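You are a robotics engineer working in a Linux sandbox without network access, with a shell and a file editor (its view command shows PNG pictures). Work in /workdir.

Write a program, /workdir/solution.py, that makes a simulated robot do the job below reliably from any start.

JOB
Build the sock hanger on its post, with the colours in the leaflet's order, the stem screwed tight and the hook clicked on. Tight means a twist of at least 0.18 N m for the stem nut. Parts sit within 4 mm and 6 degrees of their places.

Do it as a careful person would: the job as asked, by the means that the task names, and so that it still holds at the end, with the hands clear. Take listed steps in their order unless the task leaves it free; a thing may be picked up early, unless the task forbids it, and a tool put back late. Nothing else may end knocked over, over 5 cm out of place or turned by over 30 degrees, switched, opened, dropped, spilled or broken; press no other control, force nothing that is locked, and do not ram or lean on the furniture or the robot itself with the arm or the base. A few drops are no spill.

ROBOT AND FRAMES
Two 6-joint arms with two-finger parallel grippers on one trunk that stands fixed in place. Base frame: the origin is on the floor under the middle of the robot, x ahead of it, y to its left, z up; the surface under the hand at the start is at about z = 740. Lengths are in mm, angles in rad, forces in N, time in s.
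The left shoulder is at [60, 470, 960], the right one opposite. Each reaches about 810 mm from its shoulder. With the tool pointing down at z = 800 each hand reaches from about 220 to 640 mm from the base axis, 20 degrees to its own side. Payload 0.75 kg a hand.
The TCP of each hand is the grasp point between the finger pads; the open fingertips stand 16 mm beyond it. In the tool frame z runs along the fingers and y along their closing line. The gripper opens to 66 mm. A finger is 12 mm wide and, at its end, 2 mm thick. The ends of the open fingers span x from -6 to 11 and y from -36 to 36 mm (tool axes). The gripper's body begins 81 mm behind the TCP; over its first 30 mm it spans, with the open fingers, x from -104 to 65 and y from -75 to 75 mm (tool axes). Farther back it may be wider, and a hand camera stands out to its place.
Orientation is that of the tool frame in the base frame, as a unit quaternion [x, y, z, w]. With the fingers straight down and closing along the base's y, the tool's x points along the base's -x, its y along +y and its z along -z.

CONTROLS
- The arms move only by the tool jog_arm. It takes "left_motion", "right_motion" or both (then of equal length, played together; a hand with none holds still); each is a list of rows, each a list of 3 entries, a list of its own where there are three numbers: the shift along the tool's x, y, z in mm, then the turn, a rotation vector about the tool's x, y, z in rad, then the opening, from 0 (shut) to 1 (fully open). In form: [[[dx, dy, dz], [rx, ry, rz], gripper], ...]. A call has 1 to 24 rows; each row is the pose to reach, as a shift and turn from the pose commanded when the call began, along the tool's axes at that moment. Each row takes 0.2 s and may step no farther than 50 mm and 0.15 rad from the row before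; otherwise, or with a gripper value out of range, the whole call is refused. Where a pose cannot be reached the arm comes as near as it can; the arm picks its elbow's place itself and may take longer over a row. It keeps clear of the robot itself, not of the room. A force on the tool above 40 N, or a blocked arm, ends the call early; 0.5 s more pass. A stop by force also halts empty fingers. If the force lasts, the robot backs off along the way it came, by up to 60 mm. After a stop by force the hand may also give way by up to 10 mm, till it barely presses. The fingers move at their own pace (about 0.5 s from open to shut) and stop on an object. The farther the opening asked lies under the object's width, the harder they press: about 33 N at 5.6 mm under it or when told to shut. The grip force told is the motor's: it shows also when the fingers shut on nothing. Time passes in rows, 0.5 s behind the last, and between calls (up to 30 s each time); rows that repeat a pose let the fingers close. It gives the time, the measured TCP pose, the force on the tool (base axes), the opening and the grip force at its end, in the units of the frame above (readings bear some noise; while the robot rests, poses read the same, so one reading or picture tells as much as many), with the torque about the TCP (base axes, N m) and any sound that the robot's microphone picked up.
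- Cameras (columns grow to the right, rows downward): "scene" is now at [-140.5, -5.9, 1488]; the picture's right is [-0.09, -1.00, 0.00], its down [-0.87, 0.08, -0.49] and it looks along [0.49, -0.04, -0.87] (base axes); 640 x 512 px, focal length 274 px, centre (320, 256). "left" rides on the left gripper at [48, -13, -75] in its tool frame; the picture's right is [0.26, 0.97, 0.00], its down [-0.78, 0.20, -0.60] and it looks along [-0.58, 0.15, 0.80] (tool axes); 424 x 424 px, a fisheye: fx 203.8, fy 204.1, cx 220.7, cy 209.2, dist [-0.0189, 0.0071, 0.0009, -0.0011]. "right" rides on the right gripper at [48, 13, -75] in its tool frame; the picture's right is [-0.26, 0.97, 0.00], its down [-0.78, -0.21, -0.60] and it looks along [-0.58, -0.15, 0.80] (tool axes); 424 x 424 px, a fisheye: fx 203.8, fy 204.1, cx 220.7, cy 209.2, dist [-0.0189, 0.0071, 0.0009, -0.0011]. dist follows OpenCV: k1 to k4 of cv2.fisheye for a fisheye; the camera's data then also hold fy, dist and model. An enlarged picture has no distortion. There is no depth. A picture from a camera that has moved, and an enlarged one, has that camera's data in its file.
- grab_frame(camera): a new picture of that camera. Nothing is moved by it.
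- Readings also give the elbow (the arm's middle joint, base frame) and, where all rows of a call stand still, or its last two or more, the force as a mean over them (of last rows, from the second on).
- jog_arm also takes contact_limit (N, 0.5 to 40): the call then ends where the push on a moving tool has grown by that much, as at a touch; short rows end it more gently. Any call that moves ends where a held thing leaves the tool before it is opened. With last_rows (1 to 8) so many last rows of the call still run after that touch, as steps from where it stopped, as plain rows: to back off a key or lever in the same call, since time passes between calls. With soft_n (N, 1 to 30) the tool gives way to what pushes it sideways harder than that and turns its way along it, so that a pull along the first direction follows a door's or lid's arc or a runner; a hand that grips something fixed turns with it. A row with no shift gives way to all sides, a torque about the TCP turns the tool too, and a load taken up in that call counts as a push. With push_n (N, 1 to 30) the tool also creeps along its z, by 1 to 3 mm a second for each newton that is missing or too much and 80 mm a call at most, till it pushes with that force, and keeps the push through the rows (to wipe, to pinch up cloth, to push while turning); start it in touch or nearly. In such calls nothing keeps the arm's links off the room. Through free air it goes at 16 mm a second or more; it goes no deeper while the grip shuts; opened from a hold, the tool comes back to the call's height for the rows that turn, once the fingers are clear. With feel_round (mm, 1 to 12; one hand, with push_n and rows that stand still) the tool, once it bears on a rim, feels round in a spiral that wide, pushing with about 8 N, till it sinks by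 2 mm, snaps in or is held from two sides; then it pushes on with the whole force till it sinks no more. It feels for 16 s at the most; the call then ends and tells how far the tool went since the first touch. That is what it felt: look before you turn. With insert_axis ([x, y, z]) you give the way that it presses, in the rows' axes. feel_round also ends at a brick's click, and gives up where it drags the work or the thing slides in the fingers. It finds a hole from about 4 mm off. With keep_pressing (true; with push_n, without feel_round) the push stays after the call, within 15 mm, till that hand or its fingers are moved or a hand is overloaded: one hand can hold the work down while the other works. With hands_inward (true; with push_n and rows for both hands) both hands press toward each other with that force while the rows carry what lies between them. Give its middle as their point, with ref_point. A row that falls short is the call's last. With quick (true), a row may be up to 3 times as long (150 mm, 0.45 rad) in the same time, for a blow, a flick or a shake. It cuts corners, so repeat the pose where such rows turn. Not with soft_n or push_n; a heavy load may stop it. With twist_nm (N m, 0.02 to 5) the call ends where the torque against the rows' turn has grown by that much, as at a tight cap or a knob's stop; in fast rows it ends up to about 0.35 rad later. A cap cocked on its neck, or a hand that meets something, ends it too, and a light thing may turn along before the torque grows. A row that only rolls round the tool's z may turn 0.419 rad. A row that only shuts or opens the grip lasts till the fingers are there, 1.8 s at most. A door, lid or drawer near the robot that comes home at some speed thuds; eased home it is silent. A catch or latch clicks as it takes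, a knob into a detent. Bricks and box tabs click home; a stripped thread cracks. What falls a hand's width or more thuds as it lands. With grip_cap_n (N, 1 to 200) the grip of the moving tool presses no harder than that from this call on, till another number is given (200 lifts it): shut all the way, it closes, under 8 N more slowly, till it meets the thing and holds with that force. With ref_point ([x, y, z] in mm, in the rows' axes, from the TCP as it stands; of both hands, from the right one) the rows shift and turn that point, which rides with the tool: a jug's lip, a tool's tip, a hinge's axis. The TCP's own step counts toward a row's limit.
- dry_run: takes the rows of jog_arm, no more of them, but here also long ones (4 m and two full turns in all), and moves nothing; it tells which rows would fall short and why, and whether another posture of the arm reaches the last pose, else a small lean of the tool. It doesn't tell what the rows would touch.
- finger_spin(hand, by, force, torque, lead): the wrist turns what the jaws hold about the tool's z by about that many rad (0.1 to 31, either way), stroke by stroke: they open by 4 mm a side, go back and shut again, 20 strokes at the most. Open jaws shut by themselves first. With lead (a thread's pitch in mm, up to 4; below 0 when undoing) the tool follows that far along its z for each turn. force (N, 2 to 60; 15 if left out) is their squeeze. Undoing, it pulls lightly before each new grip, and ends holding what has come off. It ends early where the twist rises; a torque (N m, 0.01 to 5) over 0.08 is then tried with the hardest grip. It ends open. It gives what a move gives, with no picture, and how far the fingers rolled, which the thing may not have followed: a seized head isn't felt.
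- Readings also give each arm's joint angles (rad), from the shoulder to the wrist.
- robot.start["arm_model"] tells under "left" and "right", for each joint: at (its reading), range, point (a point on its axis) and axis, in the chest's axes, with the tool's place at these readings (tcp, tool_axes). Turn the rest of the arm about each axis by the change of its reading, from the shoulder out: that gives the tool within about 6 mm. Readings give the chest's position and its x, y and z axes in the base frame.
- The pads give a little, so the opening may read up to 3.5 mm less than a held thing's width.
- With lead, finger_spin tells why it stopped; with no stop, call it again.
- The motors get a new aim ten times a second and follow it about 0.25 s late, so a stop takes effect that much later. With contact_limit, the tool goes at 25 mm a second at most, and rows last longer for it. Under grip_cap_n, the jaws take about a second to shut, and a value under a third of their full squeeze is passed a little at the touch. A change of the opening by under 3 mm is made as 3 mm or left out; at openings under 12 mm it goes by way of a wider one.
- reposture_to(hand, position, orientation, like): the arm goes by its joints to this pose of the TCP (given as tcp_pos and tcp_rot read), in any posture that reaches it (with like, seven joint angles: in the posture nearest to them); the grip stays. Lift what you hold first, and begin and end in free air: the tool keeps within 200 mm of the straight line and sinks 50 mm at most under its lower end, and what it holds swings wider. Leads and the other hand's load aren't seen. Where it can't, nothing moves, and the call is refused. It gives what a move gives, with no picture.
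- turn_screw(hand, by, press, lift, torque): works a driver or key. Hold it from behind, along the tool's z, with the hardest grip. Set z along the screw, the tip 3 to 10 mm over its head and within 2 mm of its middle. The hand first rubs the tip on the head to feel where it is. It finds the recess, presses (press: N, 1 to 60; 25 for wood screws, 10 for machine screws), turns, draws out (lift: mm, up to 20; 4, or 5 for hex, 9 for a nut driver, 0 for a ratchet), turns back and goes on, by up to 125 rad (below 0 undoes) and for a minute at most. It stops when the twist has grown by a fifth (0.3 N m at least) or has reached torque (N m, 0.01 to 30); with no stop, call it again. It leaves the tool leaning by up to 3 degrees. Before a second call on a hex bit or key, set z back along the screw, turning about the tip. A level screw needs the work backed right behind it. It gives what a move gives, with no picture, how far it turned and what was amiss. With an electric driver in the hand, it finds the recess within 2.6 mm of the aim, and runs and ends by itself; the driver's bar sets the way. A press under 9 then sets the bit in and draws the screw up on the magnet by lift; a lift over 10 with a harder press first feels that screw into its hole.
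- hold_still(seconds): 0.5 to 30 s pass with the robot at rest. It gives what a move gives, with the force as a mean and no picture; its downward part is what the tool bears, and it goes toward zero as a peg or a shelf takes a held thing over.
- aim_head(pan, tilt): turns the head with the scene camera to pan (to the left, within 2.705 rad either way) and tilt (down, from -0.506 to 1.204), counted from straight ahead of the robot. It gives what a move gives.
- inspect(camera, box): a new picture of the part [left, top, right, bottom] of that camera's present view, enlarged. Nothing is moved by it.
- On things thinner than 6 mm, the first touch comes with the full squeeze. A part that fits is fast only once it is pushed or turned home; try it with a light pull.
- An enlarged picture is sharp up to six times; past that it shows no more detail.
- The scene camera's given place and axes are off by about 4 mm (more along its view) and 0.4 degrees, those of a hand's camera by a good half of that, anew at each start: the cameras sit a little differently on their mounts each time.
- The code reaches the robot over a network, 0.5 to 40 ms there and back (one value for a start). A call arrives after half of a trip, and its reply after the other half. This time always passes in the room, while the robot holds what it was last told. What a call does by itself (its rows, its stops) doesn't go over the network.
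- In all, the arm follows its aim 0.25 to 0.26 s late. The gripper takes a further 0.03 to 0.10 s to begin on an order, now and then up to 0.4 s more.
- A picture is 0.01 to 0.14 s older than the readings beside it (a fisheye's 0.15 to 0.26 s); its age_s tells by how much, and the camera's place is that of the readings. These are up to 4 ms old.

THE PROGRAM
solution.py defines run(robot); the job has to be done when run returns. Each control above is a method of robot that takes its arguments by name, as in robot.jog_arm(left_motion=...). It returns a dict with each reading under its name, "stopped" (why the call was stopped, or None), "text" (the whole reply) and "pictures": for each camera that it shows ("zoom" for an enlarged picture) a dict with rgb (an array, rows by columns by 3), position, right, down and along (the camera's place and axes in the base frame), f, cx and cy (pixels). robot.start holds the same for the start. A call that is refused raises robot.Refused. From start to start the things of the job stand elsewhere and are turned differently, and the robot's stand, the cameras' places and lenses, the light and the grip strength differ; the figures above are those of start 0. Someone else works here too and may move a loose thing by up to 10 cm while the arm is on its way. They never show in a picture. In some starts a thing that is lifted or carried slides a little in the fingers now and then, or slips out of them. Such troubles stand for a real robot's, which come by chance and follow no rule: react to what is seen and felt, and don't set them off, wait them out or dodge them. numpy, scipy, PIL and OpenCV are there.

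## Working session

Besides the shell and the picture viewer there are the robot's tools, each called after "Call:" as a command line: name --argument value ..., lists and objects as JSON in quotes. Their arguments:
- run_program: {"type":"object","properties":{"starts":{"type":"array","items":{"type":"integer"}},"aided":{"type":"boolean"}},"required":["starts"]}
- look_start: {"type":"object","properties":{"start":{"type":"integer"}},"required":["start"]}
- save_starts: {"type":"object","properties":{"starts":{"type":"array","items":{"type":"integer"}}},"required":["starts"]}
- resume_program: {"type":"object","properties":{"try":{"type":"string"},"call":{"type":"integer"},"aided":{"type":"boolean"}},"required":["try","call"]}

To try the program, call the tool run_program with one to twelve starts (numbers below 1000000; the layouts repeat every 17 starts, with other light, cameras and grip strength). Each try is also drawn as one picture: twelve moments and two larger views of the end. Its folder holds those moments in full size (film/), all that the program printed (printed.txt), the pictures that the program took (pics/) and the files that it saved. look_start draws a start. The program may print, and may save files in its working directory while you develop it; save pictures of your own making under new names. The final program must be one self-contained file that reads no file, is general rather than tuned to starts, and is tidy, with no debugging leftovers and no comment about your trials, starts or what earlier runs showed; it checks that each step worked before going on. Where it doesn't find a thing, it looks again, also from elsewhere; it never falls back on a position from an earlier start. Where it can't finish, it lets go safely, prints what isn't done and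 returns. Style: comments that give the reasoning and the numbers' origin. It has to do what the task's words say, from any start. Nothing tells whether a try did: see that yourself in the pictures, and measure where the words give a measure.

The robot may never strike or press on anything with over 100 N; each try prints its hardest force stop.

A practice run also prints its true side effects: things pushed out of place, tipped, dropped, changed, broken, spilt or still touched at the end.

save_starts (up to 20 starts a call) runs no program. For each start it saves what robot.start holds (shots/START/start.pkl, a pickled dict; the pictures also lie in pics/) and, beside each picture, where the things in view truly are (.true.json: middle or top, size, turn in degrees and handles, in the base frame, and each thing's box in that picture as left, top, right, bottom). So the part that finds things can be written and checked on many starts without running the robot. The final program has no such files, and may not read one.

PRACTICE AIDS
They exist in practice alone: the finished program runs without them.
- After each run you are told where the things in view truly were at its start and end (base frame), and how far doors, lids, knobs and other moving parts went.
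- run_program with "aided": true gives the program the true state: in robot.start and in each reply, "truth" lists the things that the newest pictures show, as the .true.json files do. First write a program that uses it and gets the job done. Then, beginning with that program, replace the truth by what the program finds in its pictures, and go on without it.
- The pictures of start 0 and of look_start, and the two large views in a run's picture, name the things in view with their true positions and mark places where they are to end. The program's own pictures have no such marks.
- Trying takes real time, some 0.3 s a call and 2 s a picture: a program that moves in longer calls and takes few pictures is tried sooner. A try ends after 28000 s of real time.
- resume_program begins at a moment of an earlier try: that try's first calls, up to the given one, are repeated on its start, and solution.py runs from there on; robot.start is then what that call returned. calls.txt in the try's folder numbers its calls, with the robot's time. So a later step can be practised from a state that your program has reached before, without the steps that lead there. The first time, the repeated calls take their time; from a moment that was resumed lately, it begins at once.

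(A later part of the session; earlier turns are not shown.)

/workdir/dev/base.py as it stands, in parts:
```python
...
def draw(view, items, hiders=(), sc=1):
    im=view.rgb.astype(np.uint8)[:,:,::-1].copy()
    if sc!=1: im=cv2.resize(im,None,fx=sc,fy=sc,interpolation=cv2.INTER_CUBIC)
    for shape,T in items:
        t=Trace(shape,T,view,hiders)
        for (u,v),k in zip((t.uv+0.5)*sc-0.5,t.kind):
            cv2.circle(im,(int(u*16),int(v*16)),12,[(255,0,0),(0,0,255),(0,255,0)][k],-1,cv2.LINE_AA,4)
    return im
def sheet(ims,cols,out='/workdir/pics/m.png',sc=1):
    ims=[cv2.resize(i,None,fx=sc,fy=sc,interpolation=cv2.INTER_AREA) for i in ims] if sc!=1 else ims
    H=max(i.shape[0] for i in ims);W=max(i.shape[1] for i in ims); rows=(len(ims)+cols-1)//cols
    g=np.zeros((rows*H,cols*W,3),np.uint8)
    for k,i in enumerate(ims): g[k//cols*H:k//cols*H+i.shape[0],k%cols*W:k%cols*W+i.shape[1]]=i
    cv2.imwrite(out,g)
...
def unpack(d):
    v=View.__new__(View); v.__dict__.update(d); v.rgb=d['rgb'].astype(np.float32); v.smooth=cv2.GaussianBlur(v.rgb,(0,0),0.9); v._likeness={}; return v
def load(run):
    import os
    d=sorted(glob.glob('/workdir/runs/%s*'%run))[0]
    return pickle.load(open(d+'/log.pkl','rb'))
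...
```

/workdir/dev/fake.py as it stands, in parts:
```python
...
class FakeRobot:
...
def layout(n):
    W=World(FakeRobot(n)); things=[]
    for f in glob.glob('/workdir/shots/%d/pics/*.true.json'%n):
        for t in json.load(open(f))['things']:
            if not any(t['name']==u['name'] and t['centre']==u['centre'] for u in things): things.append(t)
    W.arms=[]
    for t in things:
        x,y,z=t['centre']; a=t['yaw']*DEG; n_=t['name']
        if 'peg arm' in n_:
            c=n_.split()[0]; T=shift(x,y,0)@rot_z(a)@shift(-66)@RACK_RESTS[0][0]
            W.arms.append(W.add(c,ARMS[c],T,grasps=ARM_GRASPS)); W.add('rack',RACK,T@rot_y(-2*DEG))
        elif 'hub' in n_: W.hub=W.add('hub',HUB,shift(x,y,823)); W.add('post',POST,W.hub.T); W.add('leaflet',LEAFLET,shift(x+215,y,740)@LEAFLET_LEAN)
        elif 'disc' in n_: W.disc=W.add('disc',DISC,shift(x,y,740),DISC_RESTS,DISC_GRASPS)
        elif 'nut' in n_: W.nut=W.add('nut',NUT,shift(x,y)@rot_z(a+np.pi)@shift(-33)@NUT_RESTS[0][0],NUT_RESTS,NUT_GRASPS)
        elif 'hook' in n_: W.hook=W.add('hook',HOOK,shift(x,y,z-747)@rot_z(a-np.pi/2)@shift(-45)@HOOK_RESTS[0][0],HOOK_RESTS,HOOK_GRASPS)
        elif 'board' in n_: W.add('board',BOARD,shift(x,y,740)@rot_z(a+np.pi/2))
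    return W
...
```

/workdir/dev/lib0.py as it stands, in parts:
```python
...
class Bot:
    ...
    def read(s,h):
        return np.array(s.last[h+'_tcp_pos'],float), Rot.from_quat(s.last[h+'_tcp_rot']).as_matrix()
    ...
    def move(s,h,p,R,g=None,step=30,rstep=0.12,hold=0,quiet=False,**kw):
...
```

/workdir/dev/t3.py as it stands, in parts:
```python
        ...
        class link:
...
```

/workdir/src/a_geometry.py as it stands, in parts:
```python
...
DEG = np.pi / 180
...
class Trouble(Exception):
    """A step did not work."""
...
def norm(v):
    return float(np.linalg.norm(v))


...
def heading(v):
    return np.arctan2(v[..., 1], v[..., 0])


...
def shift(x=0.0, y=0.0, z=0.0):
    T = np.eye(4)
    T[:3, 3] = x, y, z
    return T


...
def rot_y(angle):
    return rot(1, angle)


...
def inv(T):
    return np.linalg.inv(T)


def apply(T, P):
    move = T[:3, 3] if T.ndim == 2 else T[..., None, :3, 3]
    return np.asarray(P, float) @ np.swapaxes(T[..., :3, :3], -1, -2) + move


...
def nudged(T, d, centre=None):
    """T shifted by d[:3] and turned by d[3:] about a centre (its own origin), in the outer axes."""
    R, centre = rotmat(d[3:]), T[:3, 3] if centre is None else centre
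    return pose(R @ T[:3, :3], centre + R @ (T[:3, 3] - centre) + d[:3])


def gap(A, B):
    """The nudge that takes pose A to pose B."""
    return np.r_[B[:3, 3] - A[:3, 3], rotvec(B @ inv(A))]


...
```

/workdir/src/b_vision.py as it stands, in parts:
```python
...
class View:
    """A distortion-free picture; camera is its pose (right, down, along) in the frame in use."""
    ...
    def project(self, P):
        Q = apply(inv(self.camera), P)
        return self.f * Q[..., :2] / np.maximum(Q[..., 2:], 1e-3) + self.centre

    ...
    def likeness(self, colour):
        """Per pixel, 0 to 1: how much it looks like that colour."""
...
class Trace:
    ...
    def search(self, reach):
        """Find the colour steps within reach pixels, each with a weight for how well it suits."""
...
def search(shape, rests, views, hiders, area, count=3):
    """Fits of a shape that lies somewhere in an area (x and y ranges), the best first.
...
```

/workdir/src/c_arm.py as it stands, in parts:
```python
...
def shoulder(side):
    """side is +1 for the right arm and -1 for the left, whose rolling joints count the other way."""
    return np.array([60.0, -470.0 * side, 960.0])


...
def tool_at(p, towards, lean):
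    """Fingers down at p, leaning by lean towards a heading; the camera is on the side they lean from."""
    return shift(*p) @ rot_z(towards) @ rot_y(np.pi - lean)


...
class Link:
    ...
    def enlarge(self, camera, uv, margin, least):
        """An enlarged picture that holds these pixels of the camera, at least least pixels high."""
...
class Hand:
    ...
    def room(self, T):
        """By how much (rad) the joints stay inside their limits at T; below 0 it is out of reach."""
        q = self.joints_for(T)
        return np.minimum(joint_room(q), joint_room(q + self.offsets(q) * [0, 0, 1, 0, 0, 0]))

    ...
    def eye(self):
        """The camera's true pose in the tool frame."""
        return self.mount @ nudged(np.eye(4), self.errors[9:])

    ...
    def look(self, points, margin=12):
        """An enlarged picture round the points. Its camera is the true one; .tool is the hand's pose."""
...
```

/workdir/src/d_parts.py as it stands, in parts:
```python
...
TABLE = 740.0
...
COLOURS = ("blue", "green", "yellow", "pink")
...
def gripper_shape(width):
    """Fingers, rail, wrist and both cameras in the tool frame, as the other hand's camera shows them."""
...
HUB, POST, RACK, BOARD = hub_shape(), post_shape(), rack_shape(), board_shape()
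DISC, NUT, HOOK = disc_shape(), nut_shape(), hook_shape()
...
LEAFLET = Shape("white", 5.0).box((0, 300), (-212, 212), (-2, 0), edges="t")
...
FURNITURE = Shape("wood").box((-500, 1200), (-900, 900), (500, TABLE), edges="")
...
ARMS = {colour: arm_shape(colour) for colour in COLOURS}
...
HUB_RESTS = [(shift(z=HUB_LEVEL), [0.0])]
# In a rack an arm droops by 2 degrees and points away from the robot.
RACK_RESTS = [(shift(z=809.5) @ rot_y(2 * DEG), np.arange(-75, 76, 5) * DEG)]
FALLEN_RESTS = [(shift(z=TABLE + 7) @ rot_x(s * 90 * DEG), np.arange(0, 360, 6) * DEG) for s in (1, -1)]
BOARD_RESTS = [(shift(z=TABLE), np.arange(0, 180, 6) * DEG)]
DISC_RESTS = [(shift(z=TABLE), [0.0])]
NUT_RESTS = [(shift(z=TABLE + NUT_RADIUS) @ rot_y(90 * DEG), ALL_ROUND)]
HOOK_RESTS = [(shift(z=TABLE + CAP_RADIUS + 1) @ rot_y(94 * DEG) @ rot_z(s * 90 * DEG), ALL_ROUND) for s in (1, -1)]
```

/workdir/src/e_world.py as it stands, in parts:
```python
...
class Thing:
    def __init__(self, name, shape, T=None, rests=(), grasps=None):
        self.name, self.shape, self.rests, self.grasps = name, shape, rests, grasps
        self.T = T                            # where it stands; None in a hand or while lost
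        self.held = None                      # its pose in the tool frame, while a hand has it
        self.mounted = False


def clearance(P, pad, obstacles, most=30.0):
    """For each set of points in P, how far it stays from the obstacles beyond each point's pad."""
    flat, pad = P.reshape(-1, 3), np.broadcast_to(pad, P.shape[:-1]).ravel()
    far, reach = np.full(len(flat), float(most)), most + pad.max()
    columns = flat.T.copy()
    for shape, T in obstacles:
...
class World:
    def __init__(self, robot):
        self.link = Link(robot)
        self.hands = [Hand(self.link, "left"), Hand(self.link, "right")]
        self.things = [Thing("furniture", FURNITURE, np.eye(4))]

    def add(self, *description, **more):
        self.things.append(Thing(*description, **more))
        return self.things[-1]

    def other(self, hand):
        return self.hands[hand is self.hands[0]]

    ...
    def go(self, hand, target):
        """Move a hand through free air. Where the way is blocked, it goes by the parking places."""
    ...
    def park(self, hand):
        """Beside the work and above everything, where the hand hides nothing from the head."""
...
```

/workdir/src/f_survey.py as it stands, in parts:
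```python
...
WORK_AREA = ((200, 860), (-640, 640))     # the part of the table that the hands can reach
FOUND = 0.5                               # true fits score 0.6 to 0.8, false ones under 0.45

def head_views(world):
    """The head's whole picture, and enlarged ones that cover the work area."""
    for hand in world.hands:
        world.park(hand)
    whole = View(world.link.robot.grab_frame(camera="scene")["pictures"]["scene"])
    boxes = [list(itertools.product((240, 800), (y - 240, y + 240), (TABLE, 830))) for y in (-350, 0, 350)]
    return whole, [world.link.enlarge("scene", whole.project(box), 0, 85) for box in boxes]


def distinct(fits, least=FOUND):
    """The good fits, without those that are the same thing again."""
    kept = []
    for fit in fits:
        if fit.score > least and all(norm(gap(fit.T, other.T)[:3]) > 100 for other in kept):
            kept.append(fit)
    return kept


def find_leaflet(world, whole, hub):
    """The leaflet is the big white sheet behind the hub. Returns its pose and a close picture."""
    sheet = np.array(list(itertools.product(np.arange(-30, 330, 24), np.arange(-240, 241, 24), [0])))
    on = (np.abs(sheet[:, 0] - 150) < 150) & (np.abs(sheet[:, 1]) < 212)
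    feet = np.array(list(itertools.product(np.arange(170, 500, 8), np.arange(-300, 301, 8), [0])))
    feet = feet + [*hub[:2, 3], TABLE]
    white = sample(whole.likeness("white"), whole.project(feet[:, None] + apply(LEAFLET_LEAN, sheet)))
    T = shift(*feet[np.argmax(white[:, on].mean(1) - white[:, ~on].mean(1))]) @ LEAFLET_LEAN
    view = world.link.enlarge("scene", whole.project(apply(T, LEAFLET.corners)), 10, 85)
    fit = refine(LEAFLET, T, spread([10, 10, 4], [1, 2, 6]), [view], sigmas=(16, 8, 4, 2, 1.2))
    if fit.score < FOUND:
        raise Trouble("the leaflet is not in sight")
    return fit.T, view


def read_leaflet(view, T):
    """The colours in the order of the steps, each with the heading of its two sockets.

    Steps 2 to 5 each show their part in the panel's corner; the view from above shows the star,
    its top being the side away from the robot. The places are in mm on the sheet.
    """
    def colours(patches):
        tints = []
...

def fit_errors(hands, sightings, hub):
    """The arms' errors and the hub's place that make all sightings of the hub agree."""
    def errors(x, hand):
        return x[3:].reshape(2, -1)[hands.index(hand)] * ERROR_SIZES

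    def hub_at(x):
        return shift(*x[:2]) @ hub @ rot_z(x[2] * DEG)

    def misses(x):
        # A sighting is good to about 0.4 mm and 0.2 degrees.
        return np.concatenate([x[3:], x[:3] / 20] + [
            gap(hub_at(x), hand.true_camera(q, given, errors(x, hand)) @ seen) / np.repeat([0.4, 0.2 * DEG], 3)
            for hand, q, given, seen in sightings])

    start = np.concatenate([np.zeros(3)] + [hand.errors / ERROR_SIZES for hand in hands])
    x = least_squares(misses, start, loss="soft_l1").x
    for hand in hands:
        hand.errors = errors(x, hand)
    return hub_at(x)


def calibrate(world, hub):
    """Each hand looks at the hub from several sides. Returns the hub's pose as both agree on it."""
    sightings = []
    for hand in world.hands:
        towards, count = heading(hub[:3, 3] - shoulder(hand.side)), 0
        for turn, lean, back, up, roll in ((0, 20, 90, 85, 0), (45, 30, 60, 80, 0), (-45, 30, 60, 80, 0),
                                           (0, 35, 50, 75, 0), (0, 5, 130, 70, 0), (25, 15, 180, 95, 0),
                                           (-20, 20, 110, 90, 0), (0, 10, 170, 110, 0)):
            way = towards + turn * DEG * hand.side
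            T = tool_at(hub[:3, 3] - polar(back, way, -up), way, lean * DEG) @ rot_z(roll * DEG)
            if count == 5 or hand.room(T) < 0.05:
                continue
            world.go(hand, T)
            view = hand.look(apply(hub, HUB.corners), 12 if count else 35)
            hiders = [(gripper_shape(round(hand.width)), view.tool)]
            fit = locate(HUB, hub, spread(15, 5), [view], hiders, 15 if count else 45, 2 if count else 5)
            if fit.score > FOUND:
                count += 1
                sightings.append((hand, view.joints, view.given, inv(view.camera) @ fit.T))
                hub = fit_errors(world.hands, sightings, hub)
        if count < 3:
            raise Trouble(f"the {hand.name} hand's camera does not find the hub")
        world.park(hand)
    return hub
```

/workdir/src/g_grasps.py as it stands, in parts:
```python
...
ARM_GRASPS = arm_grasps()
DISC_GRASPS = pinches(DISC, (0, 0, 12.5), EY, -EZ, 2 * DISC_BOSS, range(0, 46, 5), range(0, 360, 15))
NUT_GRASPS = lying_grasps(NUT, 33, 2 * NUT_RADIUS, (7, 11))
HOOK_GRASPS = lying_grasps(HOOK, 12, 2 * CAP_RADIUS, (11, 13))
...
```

```bash
cd /workdir && sed -n 128,160p src/b_vision.py; cat dev/t1.py dev/t3.py dev/t4.py dev/e5.py dev/show.py; ls runs/013_start10 runs/013_start10/*
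```

```text
        C, A, r = self.round[:, :3], self.round[:, 3:6], self.round[:, 6:]
        to_eye = eye - C - A * ((eye - C) * A).sum(1, keepdims=True)
        k = np.minimum(r / np.maximum(np.linalg.norm(to_eye, axis=1, keepdims=True), 1e-6), 0.9)
        near, side = C + r * k * unit(to_eye), r * np.sqrt(1 - k * k) * np.cross(A, unit(to_eye))
        # A glossy face seen at under 11 degrees mirrors the room: the colour ends where it begins.
        facing = (self.eased[:, 7:].reshape(-1, 2, 3) * unit(eye - self.eased[:, None, :3])).sum(2)
        E, facing = self.eased[facing.max(1) > 0.2], facing[facing.max(1) > 0.2][..., None]
        faces = E[:, 7:].reshape(-1, 2, 3)
        share = np.where(facing.prod(1, keepdims=True) < 0, np.abs(facing[:, ::-1]), 1)
        P = np.vstack([self.sharp[:, :3], near + side, near - side,
                       E[:, :3] + E[:, 6:7] * unit((faces * share).sum(1))])
        tangent = np.vstack([self.sharp[:, 3:6], A, A, E[:, 3:6]])
        into, mirror = np.zeros((2, len(P), 3))
        into[:len(self.sharp)] = self.sharp[:, 6:]
        mirror[len(P) - len(E):] = (faces * ((facing > 0) & (facing <= 0.2))).sum(1)
        across = np.cross(tangent, unit(P - eye))
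        seen = ~self.blocks(eye, P, -0.15) & (np.linalg.norm(across, axis=1) > 0.1)
        P, across, into, mirror = P[seen], unit(across[seen]), into[seen], mirror[seen]
        ahead, behind = (self.blocks(eye, P + s * across, beyond=True) for s in (0.7, -0.7))
        kind = np.where(into.any(1), HOLE, np.where((ahead != behind) | mirror.any(1), OUTLINE, CREASE))
        turn = np.where((into - mirror).any(1), (across * (into - mirror)).sum(1) > 0, ahead)
        return P, np.where(turn[:, None], -across, across), kind


def polygon(n, r, start=0.0):
    a = start + np.arange(n) * 2 * np.pi / n
    return r * np.c_[np.cos(a), np.sin(a)]


# ---------------------------------------------------------------------------
# Pictures
# ---------------------------------------------------------------------------

exec(open('/workdir/dev/base.py').read())
AREA=((200,820),(-600,600))
def truth(s):
    return json.load(open('/workdir/shots/%d/pics/000_scene.true.json'%(s%17)))['things']
ims=[]
for s in map(int,sys.argv[2].split(',')):
    L=load('%s_start%d'%(sys.argv[1],s)); V=[unpack(e['view']) for e in L if e['tag']=='tile']; t=time.time()
    F=search(HUB,HUB_RESTS,V,[],((300,650),(-250,250)),4); hub=F[0].T
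    d=lambda F,c:' '.join('%.2f/%d(%.0f,%.0f,%.0f)'%(f.score,f.points,*apply(f.T,c)[:2],heading(f.T[:3,0] if abs(f.T[2,2])>.7 else f.T[:3,2])/DEG) for f in F[:3])
    print(s,'hub',d(F,[0,0,0])); hid=[(HUB,hub),(POST,hub)]; found=list(hid)
    for c in COLOURS:
        F=search(ARMS[c],RACK_RESTS,V,[],AREA,3); print('  ',c,d(F,[66,0,0])); found+=[(ARMS[c],f.T) for f in F[:2]]
    hid=list(found)+[(RACK,T) for S,T in found[2:]]
    for n,S,R,c in (('disc',DISC,DISC_RESTS,0),('nut',NUT,NUT_RESTS,33),('hook',HOOK,HOOK_RESTS,45)):
        F=search(S,R,V,hid,AREA,4); print('  ',n,d(F,[0,0,c])); hid.append((S,F[0].T)); found.append((S,F[0].T))
    print('  ',time.time()-t)
    ims+=[draw(v,found) for v in V[::-1]]
sheet(ims[:9],3)
exec(open('/workdir/dev/base.py').read())
H={1:(480,0),2:(430,-100),3:(530,-50),4:(480,50),5:(530,50),6:(480,0),7:(480,50),8:(530,0),9:(480,-50)}
ims=[]
for s in H:
    L=load('012_start%d'%s); V=[unpack(e['view']) for e in L]
    class W: 
        class link:
            enlarge=lambda *a:V[4]
    hub=shift(*H[s],823)
    T,v=find_leaflet(W,V[0],hub); print(s,T[:3,3],[(c,a/DEG) for c,a in read_leaflet(v,T)])
    hid=[(HUB,hub),(POST,hub)]
    for c in COLOURS:
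        for f in distinct(search(ARMS[c],RACK_RESTS,V[1:4],[],WORK_AREA,3)): hid+=[(ARMS[c],f.T),(RACK,f.T)]
    F=search(BOARD,BOARD_RESTS,V[1:4],hid,WORK_AREA,2); print('   ',len(hid),['%.2f %s'%(f.score,f.T[:3,3]) for f in F])
    ims.append(draw(V[1],[(BOARD,F[0].T)]))
sheet(ims,3,sc=.7)
exec(open('/workdir/dev/fake.py').read())
print(len(ARM_GRASPS),len(DISC_GRASPS),len(NUT_GRASPS),len(HOOK_GRASPS))
for n in eval(sys.argv[1]):
    W=layout(n); out='%2d'%n; t=time.time()
    for c,a in [('blue', 90.0), ('green', 135.0), ('yellow', 0.0), ('pink', 45.0)]:
        arms=[x for x in W.arms if x.name==c]; seats=[arm_seat(W.hub,(a+k)*DEG) for k in (0,180)]; P={}
        mount={(s,h):seats[s].costs(h,ARM_GRASPS,W.standing()).min(0) for s in (0,1) for h in W.hands}
        for i,arm in enumerate(arms):
            for h in W.hands:
                pc=pick_costs(h,arm.T,ARM_GRASPS,W.standing(arm))
                for s in (0,1):
                    d=pc+mount[s,h]; k=d.argmin(); L=P.setdefault((i,s),[(np.inf,'none')])
                    if np.isfinite(d[k]): L.append((d[k],h.name[0]+gname(ARM_GRASPS[k])))
                    else:
                        o=W.other(h); r=plan_handover(h,ARM_GRASPS,pc,o,ARM_GRASPS,mount[s,o],W.standing(arm))
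                        if r: L.append((r[0]+2,h.name[0]+gname(r[1])+'>'+gname(r[2])))
        best=min(([min(P[0,s]),min(P[1,1-s])] for s in (0,1)),key=lambda b:b[0][0]+b[1][0])
        out+=' | '+' '.join('%.1f %s'%b for b in best)
        for arm,s in zip(arms,seats): arm.T=s.T
    print(out,'%.0fs'%(time.time()-t))

def in_hub(view, hub, hiders):
    """correct the view's camera so that the hub lies where it is believed to be"""
    f = locate(HUB, hub, spread(3, 1.0), [view], hiders, reach=6)
    view.camera = hub @ inv(f.T) @ view.camera
    return f
def run(robot):
    link, L, R, hub = setup(robot, (430, 0))
    A = ARMS['blue']
    arm = shift(314.3 + 6, -277.2, 809.5) @ rot_z(-5 * DEG) @ rot_y(2 * DEG)
    arm = shift(*(hub[:3, 3] - [430, 0, 823])) @ arm
    grasp = shift(16, 0, 19) @ rot_y(np.pi)
    R.grip(30)
    R.follow(R.swing(shift(z=45) @ arm @ grasp))
    v = R.look(apply(arm, [[-10, 20, 0], [-10, -20, 0], [100, 0, 0]])); note('rack', view=pack(v))
    f = locate(A, arm, spread([6, 6, 1], [1, 1, 3]), [v], [(gripper_shape(R.width), v.tool)], reach=12); print('rack', f.score, fmt(gap(arm, f.T))); arm = f.T
    R.follow(R.line(arm @ grasp, 10)); R.settle(arm @ grasp, 1, 2)
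    held = inv(R.at) @ arm; held[1, 3] = 0
    R.grip(0, 3); print(R.width, R.told('grasp_force'))
    R.follow(R.line(shift(z=45) @ R.at, 8)); R.follow(R.line(shift(z=45) @ R.at))
    c = hub[:3, 3]
    L.follow(L.swing(tool_at(c + polar(110, 160 * DEG, 45), -20 * DEG, 50 * DEG)))
    seat = hub @ rot_z(-90 * DEG) @ shift(SOCKET_RADIUS)
    R.follow(R.swing(shift(z=90) @ seat @ inv(held))); R.follow(R.line(shift(z=32) @ seat @ inv(held), 12))
    state = dict(held=held, n=0)
    def see(tag):
        now = R.at @ state['held']; G = gripper_shape(R.width)
        pts = np.vstack([apply(hub, HUB.corners), apply(now, [[0, 0, 14], [30, 0, 14]])])
        vs = [R.look(pts, 4), L.look(pts, 4)]
        hid = [(G, R.at), (gripper_shape(L.width), L.at)]
        fs = [in_hub(v, hub, hid + [(A, now)]) for v in vs]
        tool = vs[0].camera @ inv(R.eye); hid[0] = (G, tool)
        guess = tool @ state['held']
        f = refine(A, guess, vs, guess, spread(3, 3), hid + [(HUB, hub)], sigmas=(12, 8, 4, 2, 1.2))
        for v in vs: note('see', view=pack(v), hub=hub, arm=f.T, tool=tool)
        d = inv(seat) @ f.T; tip = apply(d, [0, 0, -TENON])
        print(tag, 'hub %.2f %.2f arm %.2f' % (fs[0].score, fs[1].score, f.score), 'tip', tip, 'rot', rotvec(d) / DEG, 'held', fmt(gap(state['held'], inv(tool) @ f.T)), 'kin', fmt(gap(R.at, tool)))
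        state['held'] = inv(tool) @ f.T; state['fix'] = R.at @ inv(tool)
        return tip
    def aim(x, y, z): return state['fix'] @ seat @ shift(x, y, TENON + z) @ inv(state['held'])
    def tipnow(): return apply(inv(seat) @ inv(state['fix']) @ R.at @ state['held'], [0, 0, -TENON])
    see('first')
    for x, y, how in [(0, 0, 'plain'), (0.8, 0, 'plain'), (0, 0.8, 'plain'), (-1.5, 0, 'plain'), (0, -1.5, 'plain'), (1.5, 1.5, 'feel'), (-2.5, 1, 'feel'), (0, -3, 'feel')]:
        print('---', x, y, how)
        R.follow(R.line(aim(x, y, 3), 8)); R.settle(aim(x, y, 3), 0.5, 4); print('kin tip', tipnow())
        see('hover'); t = link.reply['time_s']
        if how == 'plain':
            for z in (-2, -8):
                s = R.follow(R.line(aim(x, y, z), 2), rest=False); print('z', z, s, tipnow(), R.told('force'))
        else:
            s = R.send([R.command] * 2, push_n=10, feel_round=4); print(s, tipnow(), link.reply['text'][:500].replace('\n', ' | '), link.reply['time_s'] - t)
            R.sync()
        see('down')
        R.follow(R.line(shift(z=3 - tipnow()[2]) @ R.at, 4))
    save()
exec(open('/workdir/dev/base.py').read())
# show.py run tags cols scale [indices]
L=load(sys.argv[1]); tags=sys.argv[2].split(',')
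E=[(i,e) for i,e in enumerate(L) if 'view' in e and (e['tag'] in tags or tags==['all'])]
if len(sys.argv)>5: E=eval('E[%s]'%sys.argv[5]) if ':' in sys.argv[5] else [E[int(k)] for k in sys.argv[5].split(',')]
sheet([label(e['view']['rgb'][:,:,::-1].copy(),'%s %d'%(e['tag'],i)) for i,e in E],int(sys.argv[3]),sc=float(sys.argv[4]))
print(len(E))
runs/013_start10/calls.txt
runs/013_start10/film.png
runs/013_start10/log.pkl
runs/013_start10/printed.txt
runs/013_start10/solution.py

runs/013_start10:
calls.txt
film
film.png
log.pkl
pics
printed.txt
solution.py

runs/013_start10/film:
00_0s.png
01_0s.png
02_8s.png
03_8s.png
04_8s.png
05_8s.png
06_8s.png
07_8s.png
08_8s.png
09_8s.png
10_9s.png
11_9s.png

runs/013_start10/pics:
000_left.json
000_left.png
000_right.json
000_right.png
000_scene.json
000_scene.png
006_scene.json
006_scene.png
007_zoom.json
007_zoom.png
008_zoom.json
008_zoom.png
009_zoom.json
009_zoom.png
010_zoom.json
010_zoom.png
```

View /workdir/start0/pics/000_scene.png

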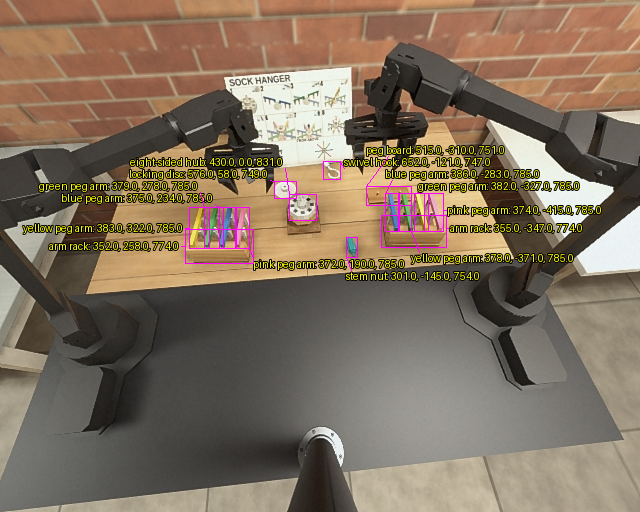

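View /workdir/runs/013_start10/pics/010_zoom.png

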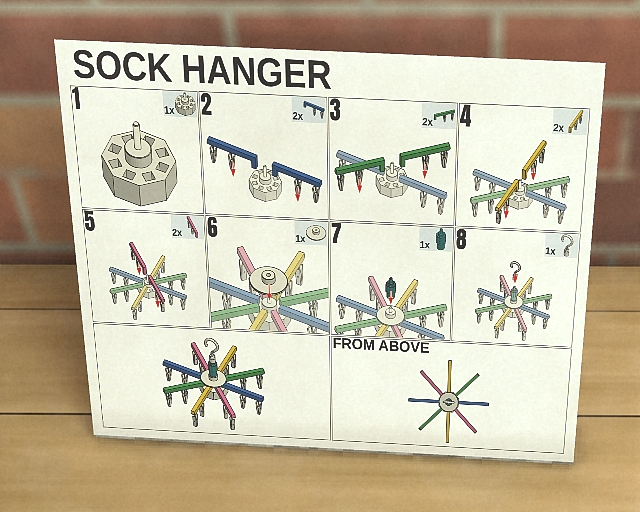

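```bash
cd /workdir && cat runs/013_start10/calls.txt; cat runs/011_start0/printed.txt | cut -c1-400 | head -60; cat shots/0/pics/000_scene.true.json | head -c 3500
```

```text
1 0.8 s reposture_to
2 4.1 s jog_arm
3 4.9 s reposture_to
4 8.2 s jog_arm
5 8.2 s grab_frame
6 8.3 s inspect
7 8.3 s inspect
8 8.4 s inspect
9 8.7 s inspect
{"time_s": 0.0, "things": [{"name": "blue peg arm", "centre": [375.0, 234.0, 785.0], "size": [144.0, 12.0, 71.0], "yaw": -5.0, "tilt": 2, "foot_top_z": [747.0, 823.0], "box": [219, 207, 236, 248]}, {"name": "green peg arm", "centre": [382.0, -327.0, 785.0], "size": [144.0, 12.0, 71.0], "yaw": -5.0, "tilt": 2, "foot_top_z": [747.0, 823.0], "box": [398, 193, 414, 231]}, {"name": "yellow peg arm", "centre": [383.0, 322.0, 785.0], "size": [144.0, 12.0, 71.0], "yaw": -5.0, "tilt": 2, "foot_top_z": [747.0, 823.0], "box": [189, 207, 209, 248]}, {"name": "pink peg arm", "centre": [374.0, -415.0, 785.0], "size": [144.0, 12.0, 71.0], "yaw": -5.0, "tilt": 2, "foot_top_z": [747.0, 823.0], "box": [424, 193, 443, 231]}, {"name": "blue peg arm", "centre": [386.0, -283.0, 785.0], "size": [144.0, 12.0, 71.0], "yaw": -5.0, "tilt": 2, "foot_top_z": [747.0, 823.0], "box": [385, 193, 399, 231]}, {"name": "green peg arm", "centre": [379.0, 278.0, 785.0], "size": [144.0, 12.0, 71.0], "yaw": -5.0, "tilt": 2, "foot_top_z": [747.0, 823.0], "box": [204, 207, 223, 248]}, {"name": "yellow peg arm", "centre": [378.0, -371.0, 785.0], "size": [144.0, 12.0, 71.0], "yaw": -5.0, "tilt": 2, "foot_top_z": [747.0, 823.0], "box": [411, 193, 428, 231]}, {"name": "pink peg arm", "centre": [372.0, 190.0, 785.0], "size": [144.0, 12.0, 71.0], "yaw": -5.0, "tilt": 2, "foot_top_z": [747.0, 823.0], "box": [235, 207, 249, 248]}, {"name": "locking disc", "centre": [576.0, 58.0, 749.0], "size":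 [80.0, 80.0, 18.0], "yaw": -144.0, "tilt": 0, "foot_top_z": [740.0, 758.0], "box": [274, 181, 296, 198]}, {"name": "stem nut", "centre": [301.0, -145.0, 754.0], "size": [28.0, 28.0, 66.0], "yaw": 4.0, "tilt": 90, "foot_top_z": [740.0, 768.0], "box": [346, 237, 357, 257]}, {"name": "swivel hook", "centre": [652.0, -121.0, 747.0], "size": [49.0, 18.0, 91.0], "yaw": -64.0, "tilt": 95, "foot_top_z": [734.0, 760.0], "box": [323, 161, 340, 179]}, {"name": "eight-sided hub", "centre": [430.0, 0.0, 831.0], "size": [82.0, 82.0, 79.0], "yaw": -90.0, "tilt": 0, "foot_top_z": [792.0, 871.0], "box": [289, 194, 316, 220]}, {"name": "arm rack", "centre": [352.0, 258.0, 774.0], "size": [170.0, 120.0, 68.0], "yaw": -95.0, "tilt": 0, "foot_top_z": [740.0, 808.0], "box": [185, 229, 253, 263]}, {"name": "arm rack", "centre": [355.0, -347.0, 774.0], "size": [170.0, 120.0, 68.0], "yaw": -95.0, "tilt": 0, "foot_top_z": [740.0, 808.0], "box": [381, 215, 446, 247]}, {"name": "peg board", "centre": [515.0, -310.0, 751.0], "size": [150.0, 70.0, 23.0], "yaw": -90.0, "tilt": 0, "foot_top_z": [740.0, 763.0], "box": [366, 186, 411, 205]}]}
```

```bash
cd /workdir && python3 - <<'E'
import re
s=open('src/f_survey.py').read()
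a=s.index('def head_views'); b=s.index('def find_leaflet')
s=s[:a]+'''def head_views(world):
    """Enlarged pictures from the head that cover the work area."""
    for hand in world.hands:
        world.park(hand)
    return [world.look(list(itertools.product((240, 800), (y - 240, y + 240), (TABLE, 830))), 0)
            for y in (-350, 0, 350)]


def overviews(world):
    """Sets of pictures of the table: from the head, then from each free hand over its own side."""
    yield head_views(world)
    for hand, (x, y) in itertools.product(world.hands, ((300, 420), (480, 420), (300, 200), (450, 230))):
        spot = np.array([x + 70, -y * hand.side, TABLE])
        T = tool_at([x, spot[1], 980], heading(spot - shoulder(hand.side)), 20 * DEG)
        if hand.load is None and hand.room(T) > 0.05:
            world.go(hand, T)
            yield [hand.look(spot + list(itertools.product((-130, 130), (-150, 150), [0])), 0)]
            world.park(hand)


def find(world, things):
    """Look for these things all over the table, in their order; those found hide the others.

    A thing that is not found has no place afterwards.
    """
    missing, before = list(things), {thing: thing.T for thing in things}
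    for thing in things:
        thing.T = None
    for views in overviews(world):
        for thing in list(missing):
            grippers = [(gripper_shape(round(hand.width)), hand.at) for hand in world.hands]
            # A rack may have gone with its arms, so it hides only where one of them was found.
            hiders = [(t.shape, t.T) for t in world.things[1:] if t.T is not None and t.shape is not RACK]
            hiders += [(RACK, t.T) for t in world.things if t.in_rack]
            fits = search(thing.shape, thing.rests, views, hiders + grippers, WORK_AREA)
            fits = [fit for fit in fits if fit.score > FOUND]
            if fits:
                thing.T = fits[0].T
                missing.remove(thing)
        if not any(thing.grasps for thing in missing):
            break
    return before


'''+s[b:]
open('/tmp/f_new.py','w').write(s)
E
echo
```

```text
(no output)
```

```bash
cd /workdir && python3 - <<'E'
s=open('src/f_survey.py').read()
a=s.index('def head_views'); b=s.index('def find_leaflet')
s=s[:a]+'''def head_views(world):
    """Enlarged pictures from the head that cover the work area."""
    for hand in world.hands:
        world.park(hand)
    return [world.look(list(itertools.product((240, 800), (y - 240, y + 240), (TABLE, 830))), 0)
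            for y in (-350, 0, 350)]


def overviews(world):
    """Sets of pictures of the table: from the head, then from each free hand over its own side."""
    yield head_views(world)
    for hand, (x, y) in itertools.product(world.hands, ((300, 420), (480, 420), (300, 200), (450, 230))):
        spot = np.array([x + 70, -y * hand.side, TABLE])
        T = tool_at([x, spot[1], 1000], heading(spot - shoulder(hand.side)), 20 * DEG)
        if hand.load is None and hand.room(T) > 0.05:
            world.go(hand, T)
            yield [hand.look(spot + list(itertools.product((-130, 130), (-150, 150), [0])), 0)]
            world.park(hand)


def sightings(world, thing, views):
    """The poses at which these views show such a thing, the surest first.

    What is known hides it, but for the racks and their other colours: those may have gone with it.
    """
    hiders = [(other.shape, other.T) for other in world.things[1:] if other is not thing and other.T is not None
              and (other.shape is thing.shape or thing.shape not in ARMS.values() or not other.racked)]
    hiders += [(gripper_shape(round(hand.width)), hand.at) for hand in world.hands]
    found = []
    for fit in search(thing.shape, thing.rests, views, hiders, WORK_AREA):
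        if fit.score > FOUND and all(norm(gap(fit.T, T)[:3]) > 100 for T in found):
            found.append(fit.T)
    return found


def find(world, thing, *view_sets):
    """Look for a thing all over the table: in the views at hand, then in new ones from elsewhere."""
    for views in itertools.chain(view_sets, overviews(world)):
        found = sightings(world, thing, views)
        if found:
            return world.move(thing, found[0])
    thing.T = None
    raise Trouble(f"the {thing.name} is not in sight")


'''+s[b:]
s=s.replace('''def find_leaflet(world, whole, hub):
    """The leaflet is the big white sheet behind the hub. Returns its pose and a close picture."""
''','''def find_leaflet(world, hub):
    """The leaflet is the big white sheet behind the hub. Returns its pose and a close picture."""
    whole = View(world.link.robot.grab_frame(camera="scene")["pictures"]["scene"])
''').replace('''view = world.link.enlarge("scene", whole.project(apply(T, LEAFLET.corners)), 10, 85)''','''view = world.look(apply(T, LEAFLET.corners), 10)''')
s=s.replace('def fit_errors(hands, sightings, hub):','def fit_errors(hands, seen_from, hub):').replace('for hand, q, given, seen in sightings])','for hand, q, given, seen in seen_from])').replace('    sightings = []\n','    seen_from = []\n').replace('sightings.append(','seen_from.append(').replace('world.hands, sightings, hub','world.hands, seen_from, hub')
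s+='''

def survey(world):
    """Find all things and calibrate the arms. Returns the leaflet's colours with their headings."""
    views = head_views(world)
    find(world, world.hub, views)
    world.add("post", POST, world.hub.T)
    T, close = find_leaflet(world, world.hub.T)
    world.add("leaflet", LEAFLET, T)
    colours = read_leaflet(close, T)
    for arm in world.arms:
        find(world, arm, views)
        if arm.racked:
            world.add("rack", RACK, arm.T @ rot_y(-DROOP))
    for thing in (world.disc, world.nut, world.hook):
        find(world, thing, views)
    board = world.add("board", BOARD, rests=BOARD_RESTS)
    board.T = next(iter(sightings(world, board, views)), None)
    # The head's camera sits a little off, and all that it saw is off alike.
    hub = calibrate(world, world.hub.T)
    world.head_fix = shift(*(hub - world.hub.T)[:3, 3])
    for thing in world.things[1:]:
        if thing.T is not None:
            thing.T = hub if thing.shape in (HUB, POST) else world.head_fix @ thing.T
    return colours
'''
open('src/f_survey.py','w').write(s)

s=open('src/e_world.py').read()
s=s.replace('''        self.mounted = False
''','''        self.mounted = False

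    @property
    def racked(self):
        """Whether it is a piece of a rack, or a peg arm that stands in one."""
        return ((self.shape is RACK or self.shape in ARMS.values()) and self.T is not None
                and abs(self.T[2, 3] - RACK_LEVEL) < 7 and not self.mounted)
''')
s=s.replace('''        self.things = [Thing("furniture", FURNITURE, np.eye(4))]

''','''        self.head, self.head_fix = View(robot.start["pictures"]["scene"]), np.eye(4)
        self.things = [Thing("furniture", FURNITURE, np.eye(4))]
        self.hub = self.add("hub", HUB, rests=HUB_RESTS)
        self.arms = [self.add(f"{colour} peg arm", ARMS[colour], rests=RACK_RESTS, grasps=ARM_GRASPS)
                     for colour in 2 * COLOURS]
        self.disc = self.add("disc", DISC, rests=DISC_RESTS, grasps=DISC_GRASPS)
        self.nut = self.add("stem nut", NUT, rests=NUT_RESTS, grasps=NUT_GRASPS)
        self.hook = self.add("hook", HOOK, rests=HOOK_RESTS, grasps=HOOK_GRASPS)

''')
s=s.replace('''    def other(self, hand):''','''    def move(self, thing, T):
        """Note a thing's new place. With an arm in a rack go that rack and its other arms."""
        old, racked, thing.T = thing.T, thing.racked, T
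        if racked and thing.racked:
            d = gap(old, T) * [1, 1, 0, 0, 0, 1]
            for other in self.things:
                if other is not thing and other.racked and norm(gap(old, other.T)[:3]) < 150:
                    other.T = nudged(other.T, d, old[:3, 3])

    def look(self, points, margin):
        """An enlarged picture from the head that holds these points."""
        view = self.link.enlarge("scene", self.head.project(apply(inv(self.head_fix), points)), margin, 85)
        view.camera = self.head_fix @ view.camera
        return view

    def other(self, hand):''')
open('src/e_world.py','w').write(s)

s=open('src/d_parts.py').read()
s=s.replace('''# In a rack an arm droops by 2 degrees and points away from the robot.
RACK_RESTS = [(shift(z=809.5) @ rot_y(2 * DEG), np.arange(-75, 76, 5) * DEG)]''','''RACK_LEVEL, DROOP = 809.5, 2 * DEG            # in a rack an arm droops, and points away from the robot
RACK_RESTS = [(shift(z=RACK_LEVEL) @ rot_y(DROOP), np.arange(-75, 76, 5) * DEG)]''')
open('src/d_parts.py','w').write(s)
E
cat > dev/t7.py <<'E'
exec(open('/workdir/dev/fake.py').read())
# offline survey from logged pictures; stores the worlds in dev/worlds.pkl
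import os
OUT=pickle.load(open('/workdir/dev/worlds.pkl','rb')) if os.path.exists('/workdir/dev/worlds.pkl') else {}
def calibrate(world,hub): return hub
for n in eval(sys.argv[1]):
    L=load(('012' if 1<=n<=9 else '013')+'_start%d'%n+('' )) if n!=1 else pickle.load(open('/workdir/runs/012_start1/log.pkl','rb'))
    V=[unpack(e['view']) for e in L]; t=time.time()
    R=FakeRobot(n); W=World(R); R.grab_frame=lambda camera:{'pictures':{'scene':dict(rgb=V[0].rgb,f=V[0].f,cx=V[0].centre[0]+.5,cy=V[0].centre[1]+.5,right=V[0].camera[:3,0],down=V[0].camera[:3,1],along=V[0].camera[:3,2],position=V[0].camera[:3,3])}}
    head_views=lambda w:V[1:4]; overviews=lambda w:iter(()); W.look=lambda *a:V[4]
    for h in W.hands: h.fix=shift(0,0,2000)
    try: survey(W)
    except Trouble as e: print(n,'TROUBLE',e); continue
    ref=layout(n); off=ref.hub.T[:3,3]-W.hub.T[:3,3]; out=''
    for th in W.things[1:]:
        if th.T is None: out+=' NO '+th.name; continue
        th.T=shift(*off)@th.T
        if th.name in('rack','post','leaflet'): continue
        mid=(th.shape.corners.min(0)+th.shape.corners.max(0))/2*([1,1,1] if th.shape is not HOOK else [0,0,1])
        d=min(norm(apply(u.T,mid)-apply(th.T,mid)) for u in ref.things if u.shape is th.shape and u.T is not None)
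        out+=' %s %.0f'%(th.name[:4],d)
    print(n,off,out,'%.0fs'%(time.time()-t)); OUT[n]=[(th.name,th.T) for th in W.things]
    pickle.dump(OUT,open('/workdir/dev/worlds.pkl','wb'))
E
python3 - <<'E'
s=open('/workdir/dev/fake.py').read()
s=s.replace("W=World(FakeRobot(n)); things=[]","W=World(FakeRobot(n)); W.things=W.things[:1]; things=[]")
s+='''
def surveyed(n):
    W=World(FakeRobot(n)); D=pickle.load(open('/workdir/dev/worlds.pkl','rb'))[n]; k=len(W.things)
    for th,(name,T) in zip(W.things,D): th.T=T
    for name,T in D[k:]: W.add(name,dict(post=POST,leaflet=LEAFLET,rack=RACK,board=BOARD)[name],T)
    return W
'''
open('/workdir/dev/fake.py','w').write(s)
E
python3 dev/t7.py 'range(17)'
```

```text
0 [7.57 1.17 0.7 ]  hub 0 blue 1 gree 1 yell 2 pink 3 blue 2 gree 2 yell 3 pink 1 disc 1 stem 3 hook 2 boar 2 6sTraceback (most recent call last):
  File "/workdir/dev/t7.py", line 20, in <module>
    d=min(norm(apply(u.T,mid)-apply(th.T,mid)) for u in ref.things if u.shape is th.shape and u.T is not None)
ValueError: min() iterable argument is empty
```

```bash
cd /workdir && sed -i 's/d=min(norm(apply(u.T,mid)-apply(th.T,mid)) for u in ref.things if u.shape is th.shape and u.T is not None)/d=min([norm(apply(u.T,mid)-apply(th.T,mid)) for u in ref.things if u.shape is th.shape and u.T is not None]+[999])/' dev/t7.py && python3 dev/t7.py 'range(17)'
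```

```text
0 [7.57 1.17 0.7 ]  hub 0 blue 1 gree 1 yell 2 pink 3 blue 2 gree 2 yell 3 pink 1 disc 1 stem 3 hook 2 boar 2 6s
1 [ 8.43 -3.3   1.41]  hub 0 blue 4 gree 3 yell 4 pink 5 blue 3 gree 4 yell 4 pink 2 disc 3 stem 3 hook 2 boar 999 5s
2 [ 7.07 -6.61  0.22]  hub 0 blue 1 gree 2 yell 1 pink 3 blue 1 gree 1 yell 2 pink 1 disc 1 stem 2 hook 2 boar 2 6s
3 [ 3.44 -0.2  -0.41]  hub 0 blue 2 gree 2 yell 2 pink 2 blue 1 gree 2 yell 2 pink 1 disc 2 stem 6 hook 5 boar 3 5s
4 [ 6.76 -2.1   0.54]  hub 0 blue 2 gree 3 yell 3 pink 3 blue 2 gree 3 yell 3 pink 4 disc 1 stem 4 hook 6 boar 4 5s
5 [-0.17 -0.38 -1.34]  hub 0 blue 5 gree 6 yell 7 pink 5 blue 2 gree 3 yell 3 pink 3 disc 5 stem 4 hook 2 boar 999 5s
6 [ 0.94 -6.18  1.25]  hub 0 blue 4 gree 4 yell 4 pink 3 blue 5 gree 6 yell 7 pink 8 disc 2 stem 4 hook 3 boar 999 5s
7 [1.99 0.47 0.43]  hub 0 blue 4 gree 3 yell 3 pink 4 blue 3 gree 4 yell 4 pink 4 disc 1 stem 2 hook 12 boar 999 5s
8 [ 4.96  0.82 -0.12]  hub 0 blue 1 gree 1 yell 1 pink 1 blue 1 gree 1 yell 2 pink 1 disc 3 stem 2 hook 3 boar 0 5s
9 [-7.49 -5.07 -0.51]  hub 0 blue 2 gree 3 yell 4 pink 2 blue 3 gree 4 yell 3 pink 4 disc 2 stem 7 hook 8 boar 999 6s
10 TROUBLE the hub is not in sight
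11 [4.07 3.6  0.82]  hub 0 blue 3 gree 4 yell 4 pink 2 blue 4 gree 5 yell 5 pink 6 disc 4 stem 6 hook 6 boar 3 5s
12 [ 6.09  1.58 -0.8 ]  hub 0 blue 2 gree 2 yell 3 pink 2 blue 2 gree 2 yell 2 pink 3 disc 3 stem 2 hook 3 boar 3 5s
13 [ 3.89  1.19 -0.54]  hub 0 blue 1 gree 1 yell 1 pink 1 blue 1 gree 1 yell 2 pink 1 disc 4 stem 3 hook 4 boar 999 5s
14 [ 0.1   3.08 -0.94]  hub 0 blue 3 gree 3 yell 3 pink 3 blue 3 gree 4 yell 4 pink 5 disc 1 stem 4 hook 11 boar 999 5s
15 [-3.77  2.63  0.21]  hub 0 blue 2 gree 3 yell 3 pink 3 blue 2 gree 2 yell 2 pink 1 disc 2 stem 3 hook 5 boar 4 5s
16 [ 0.19 -0.71  0.26]  hub 0 blue 1 gree 1 yell 2 pink 3 blue 3 gree 3 yell 3 pink 2 disc 2 stem 2 hook 2 boar 999 5s
```

```bash
cd /workdir && cat > dev/t8.py <<'E'
exec(open('/workdir/dev/fake.py').read())
L=load('013_start10'); V=[unpack(e['view']) for e in L]
F=search(HUB,HUB_RESTS,V[1:4],[],WORK_AREA,4)
for f in F: print(f.score,f.points,f.T[:3,3])
v=V[2]; like=(v.likeness('white')*255).astype(np.uint8)
sheet([draw(v,[(HUB,F[0].T)]),cv2.cvtColor(like,cv2.COLOR_GRAY2BGR)],2)
E
python3 dev/t8.py
```

```text
0.4730862678846063 389 [423.07   3.9  824.08]
0.24703684500127715 390 [449.38  55.79 823.2 ]
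0.19974204016148017 373 [602.07 260.34 823.43]
0.18848650055567906 387 [592.35 -37.19 823.41]
```

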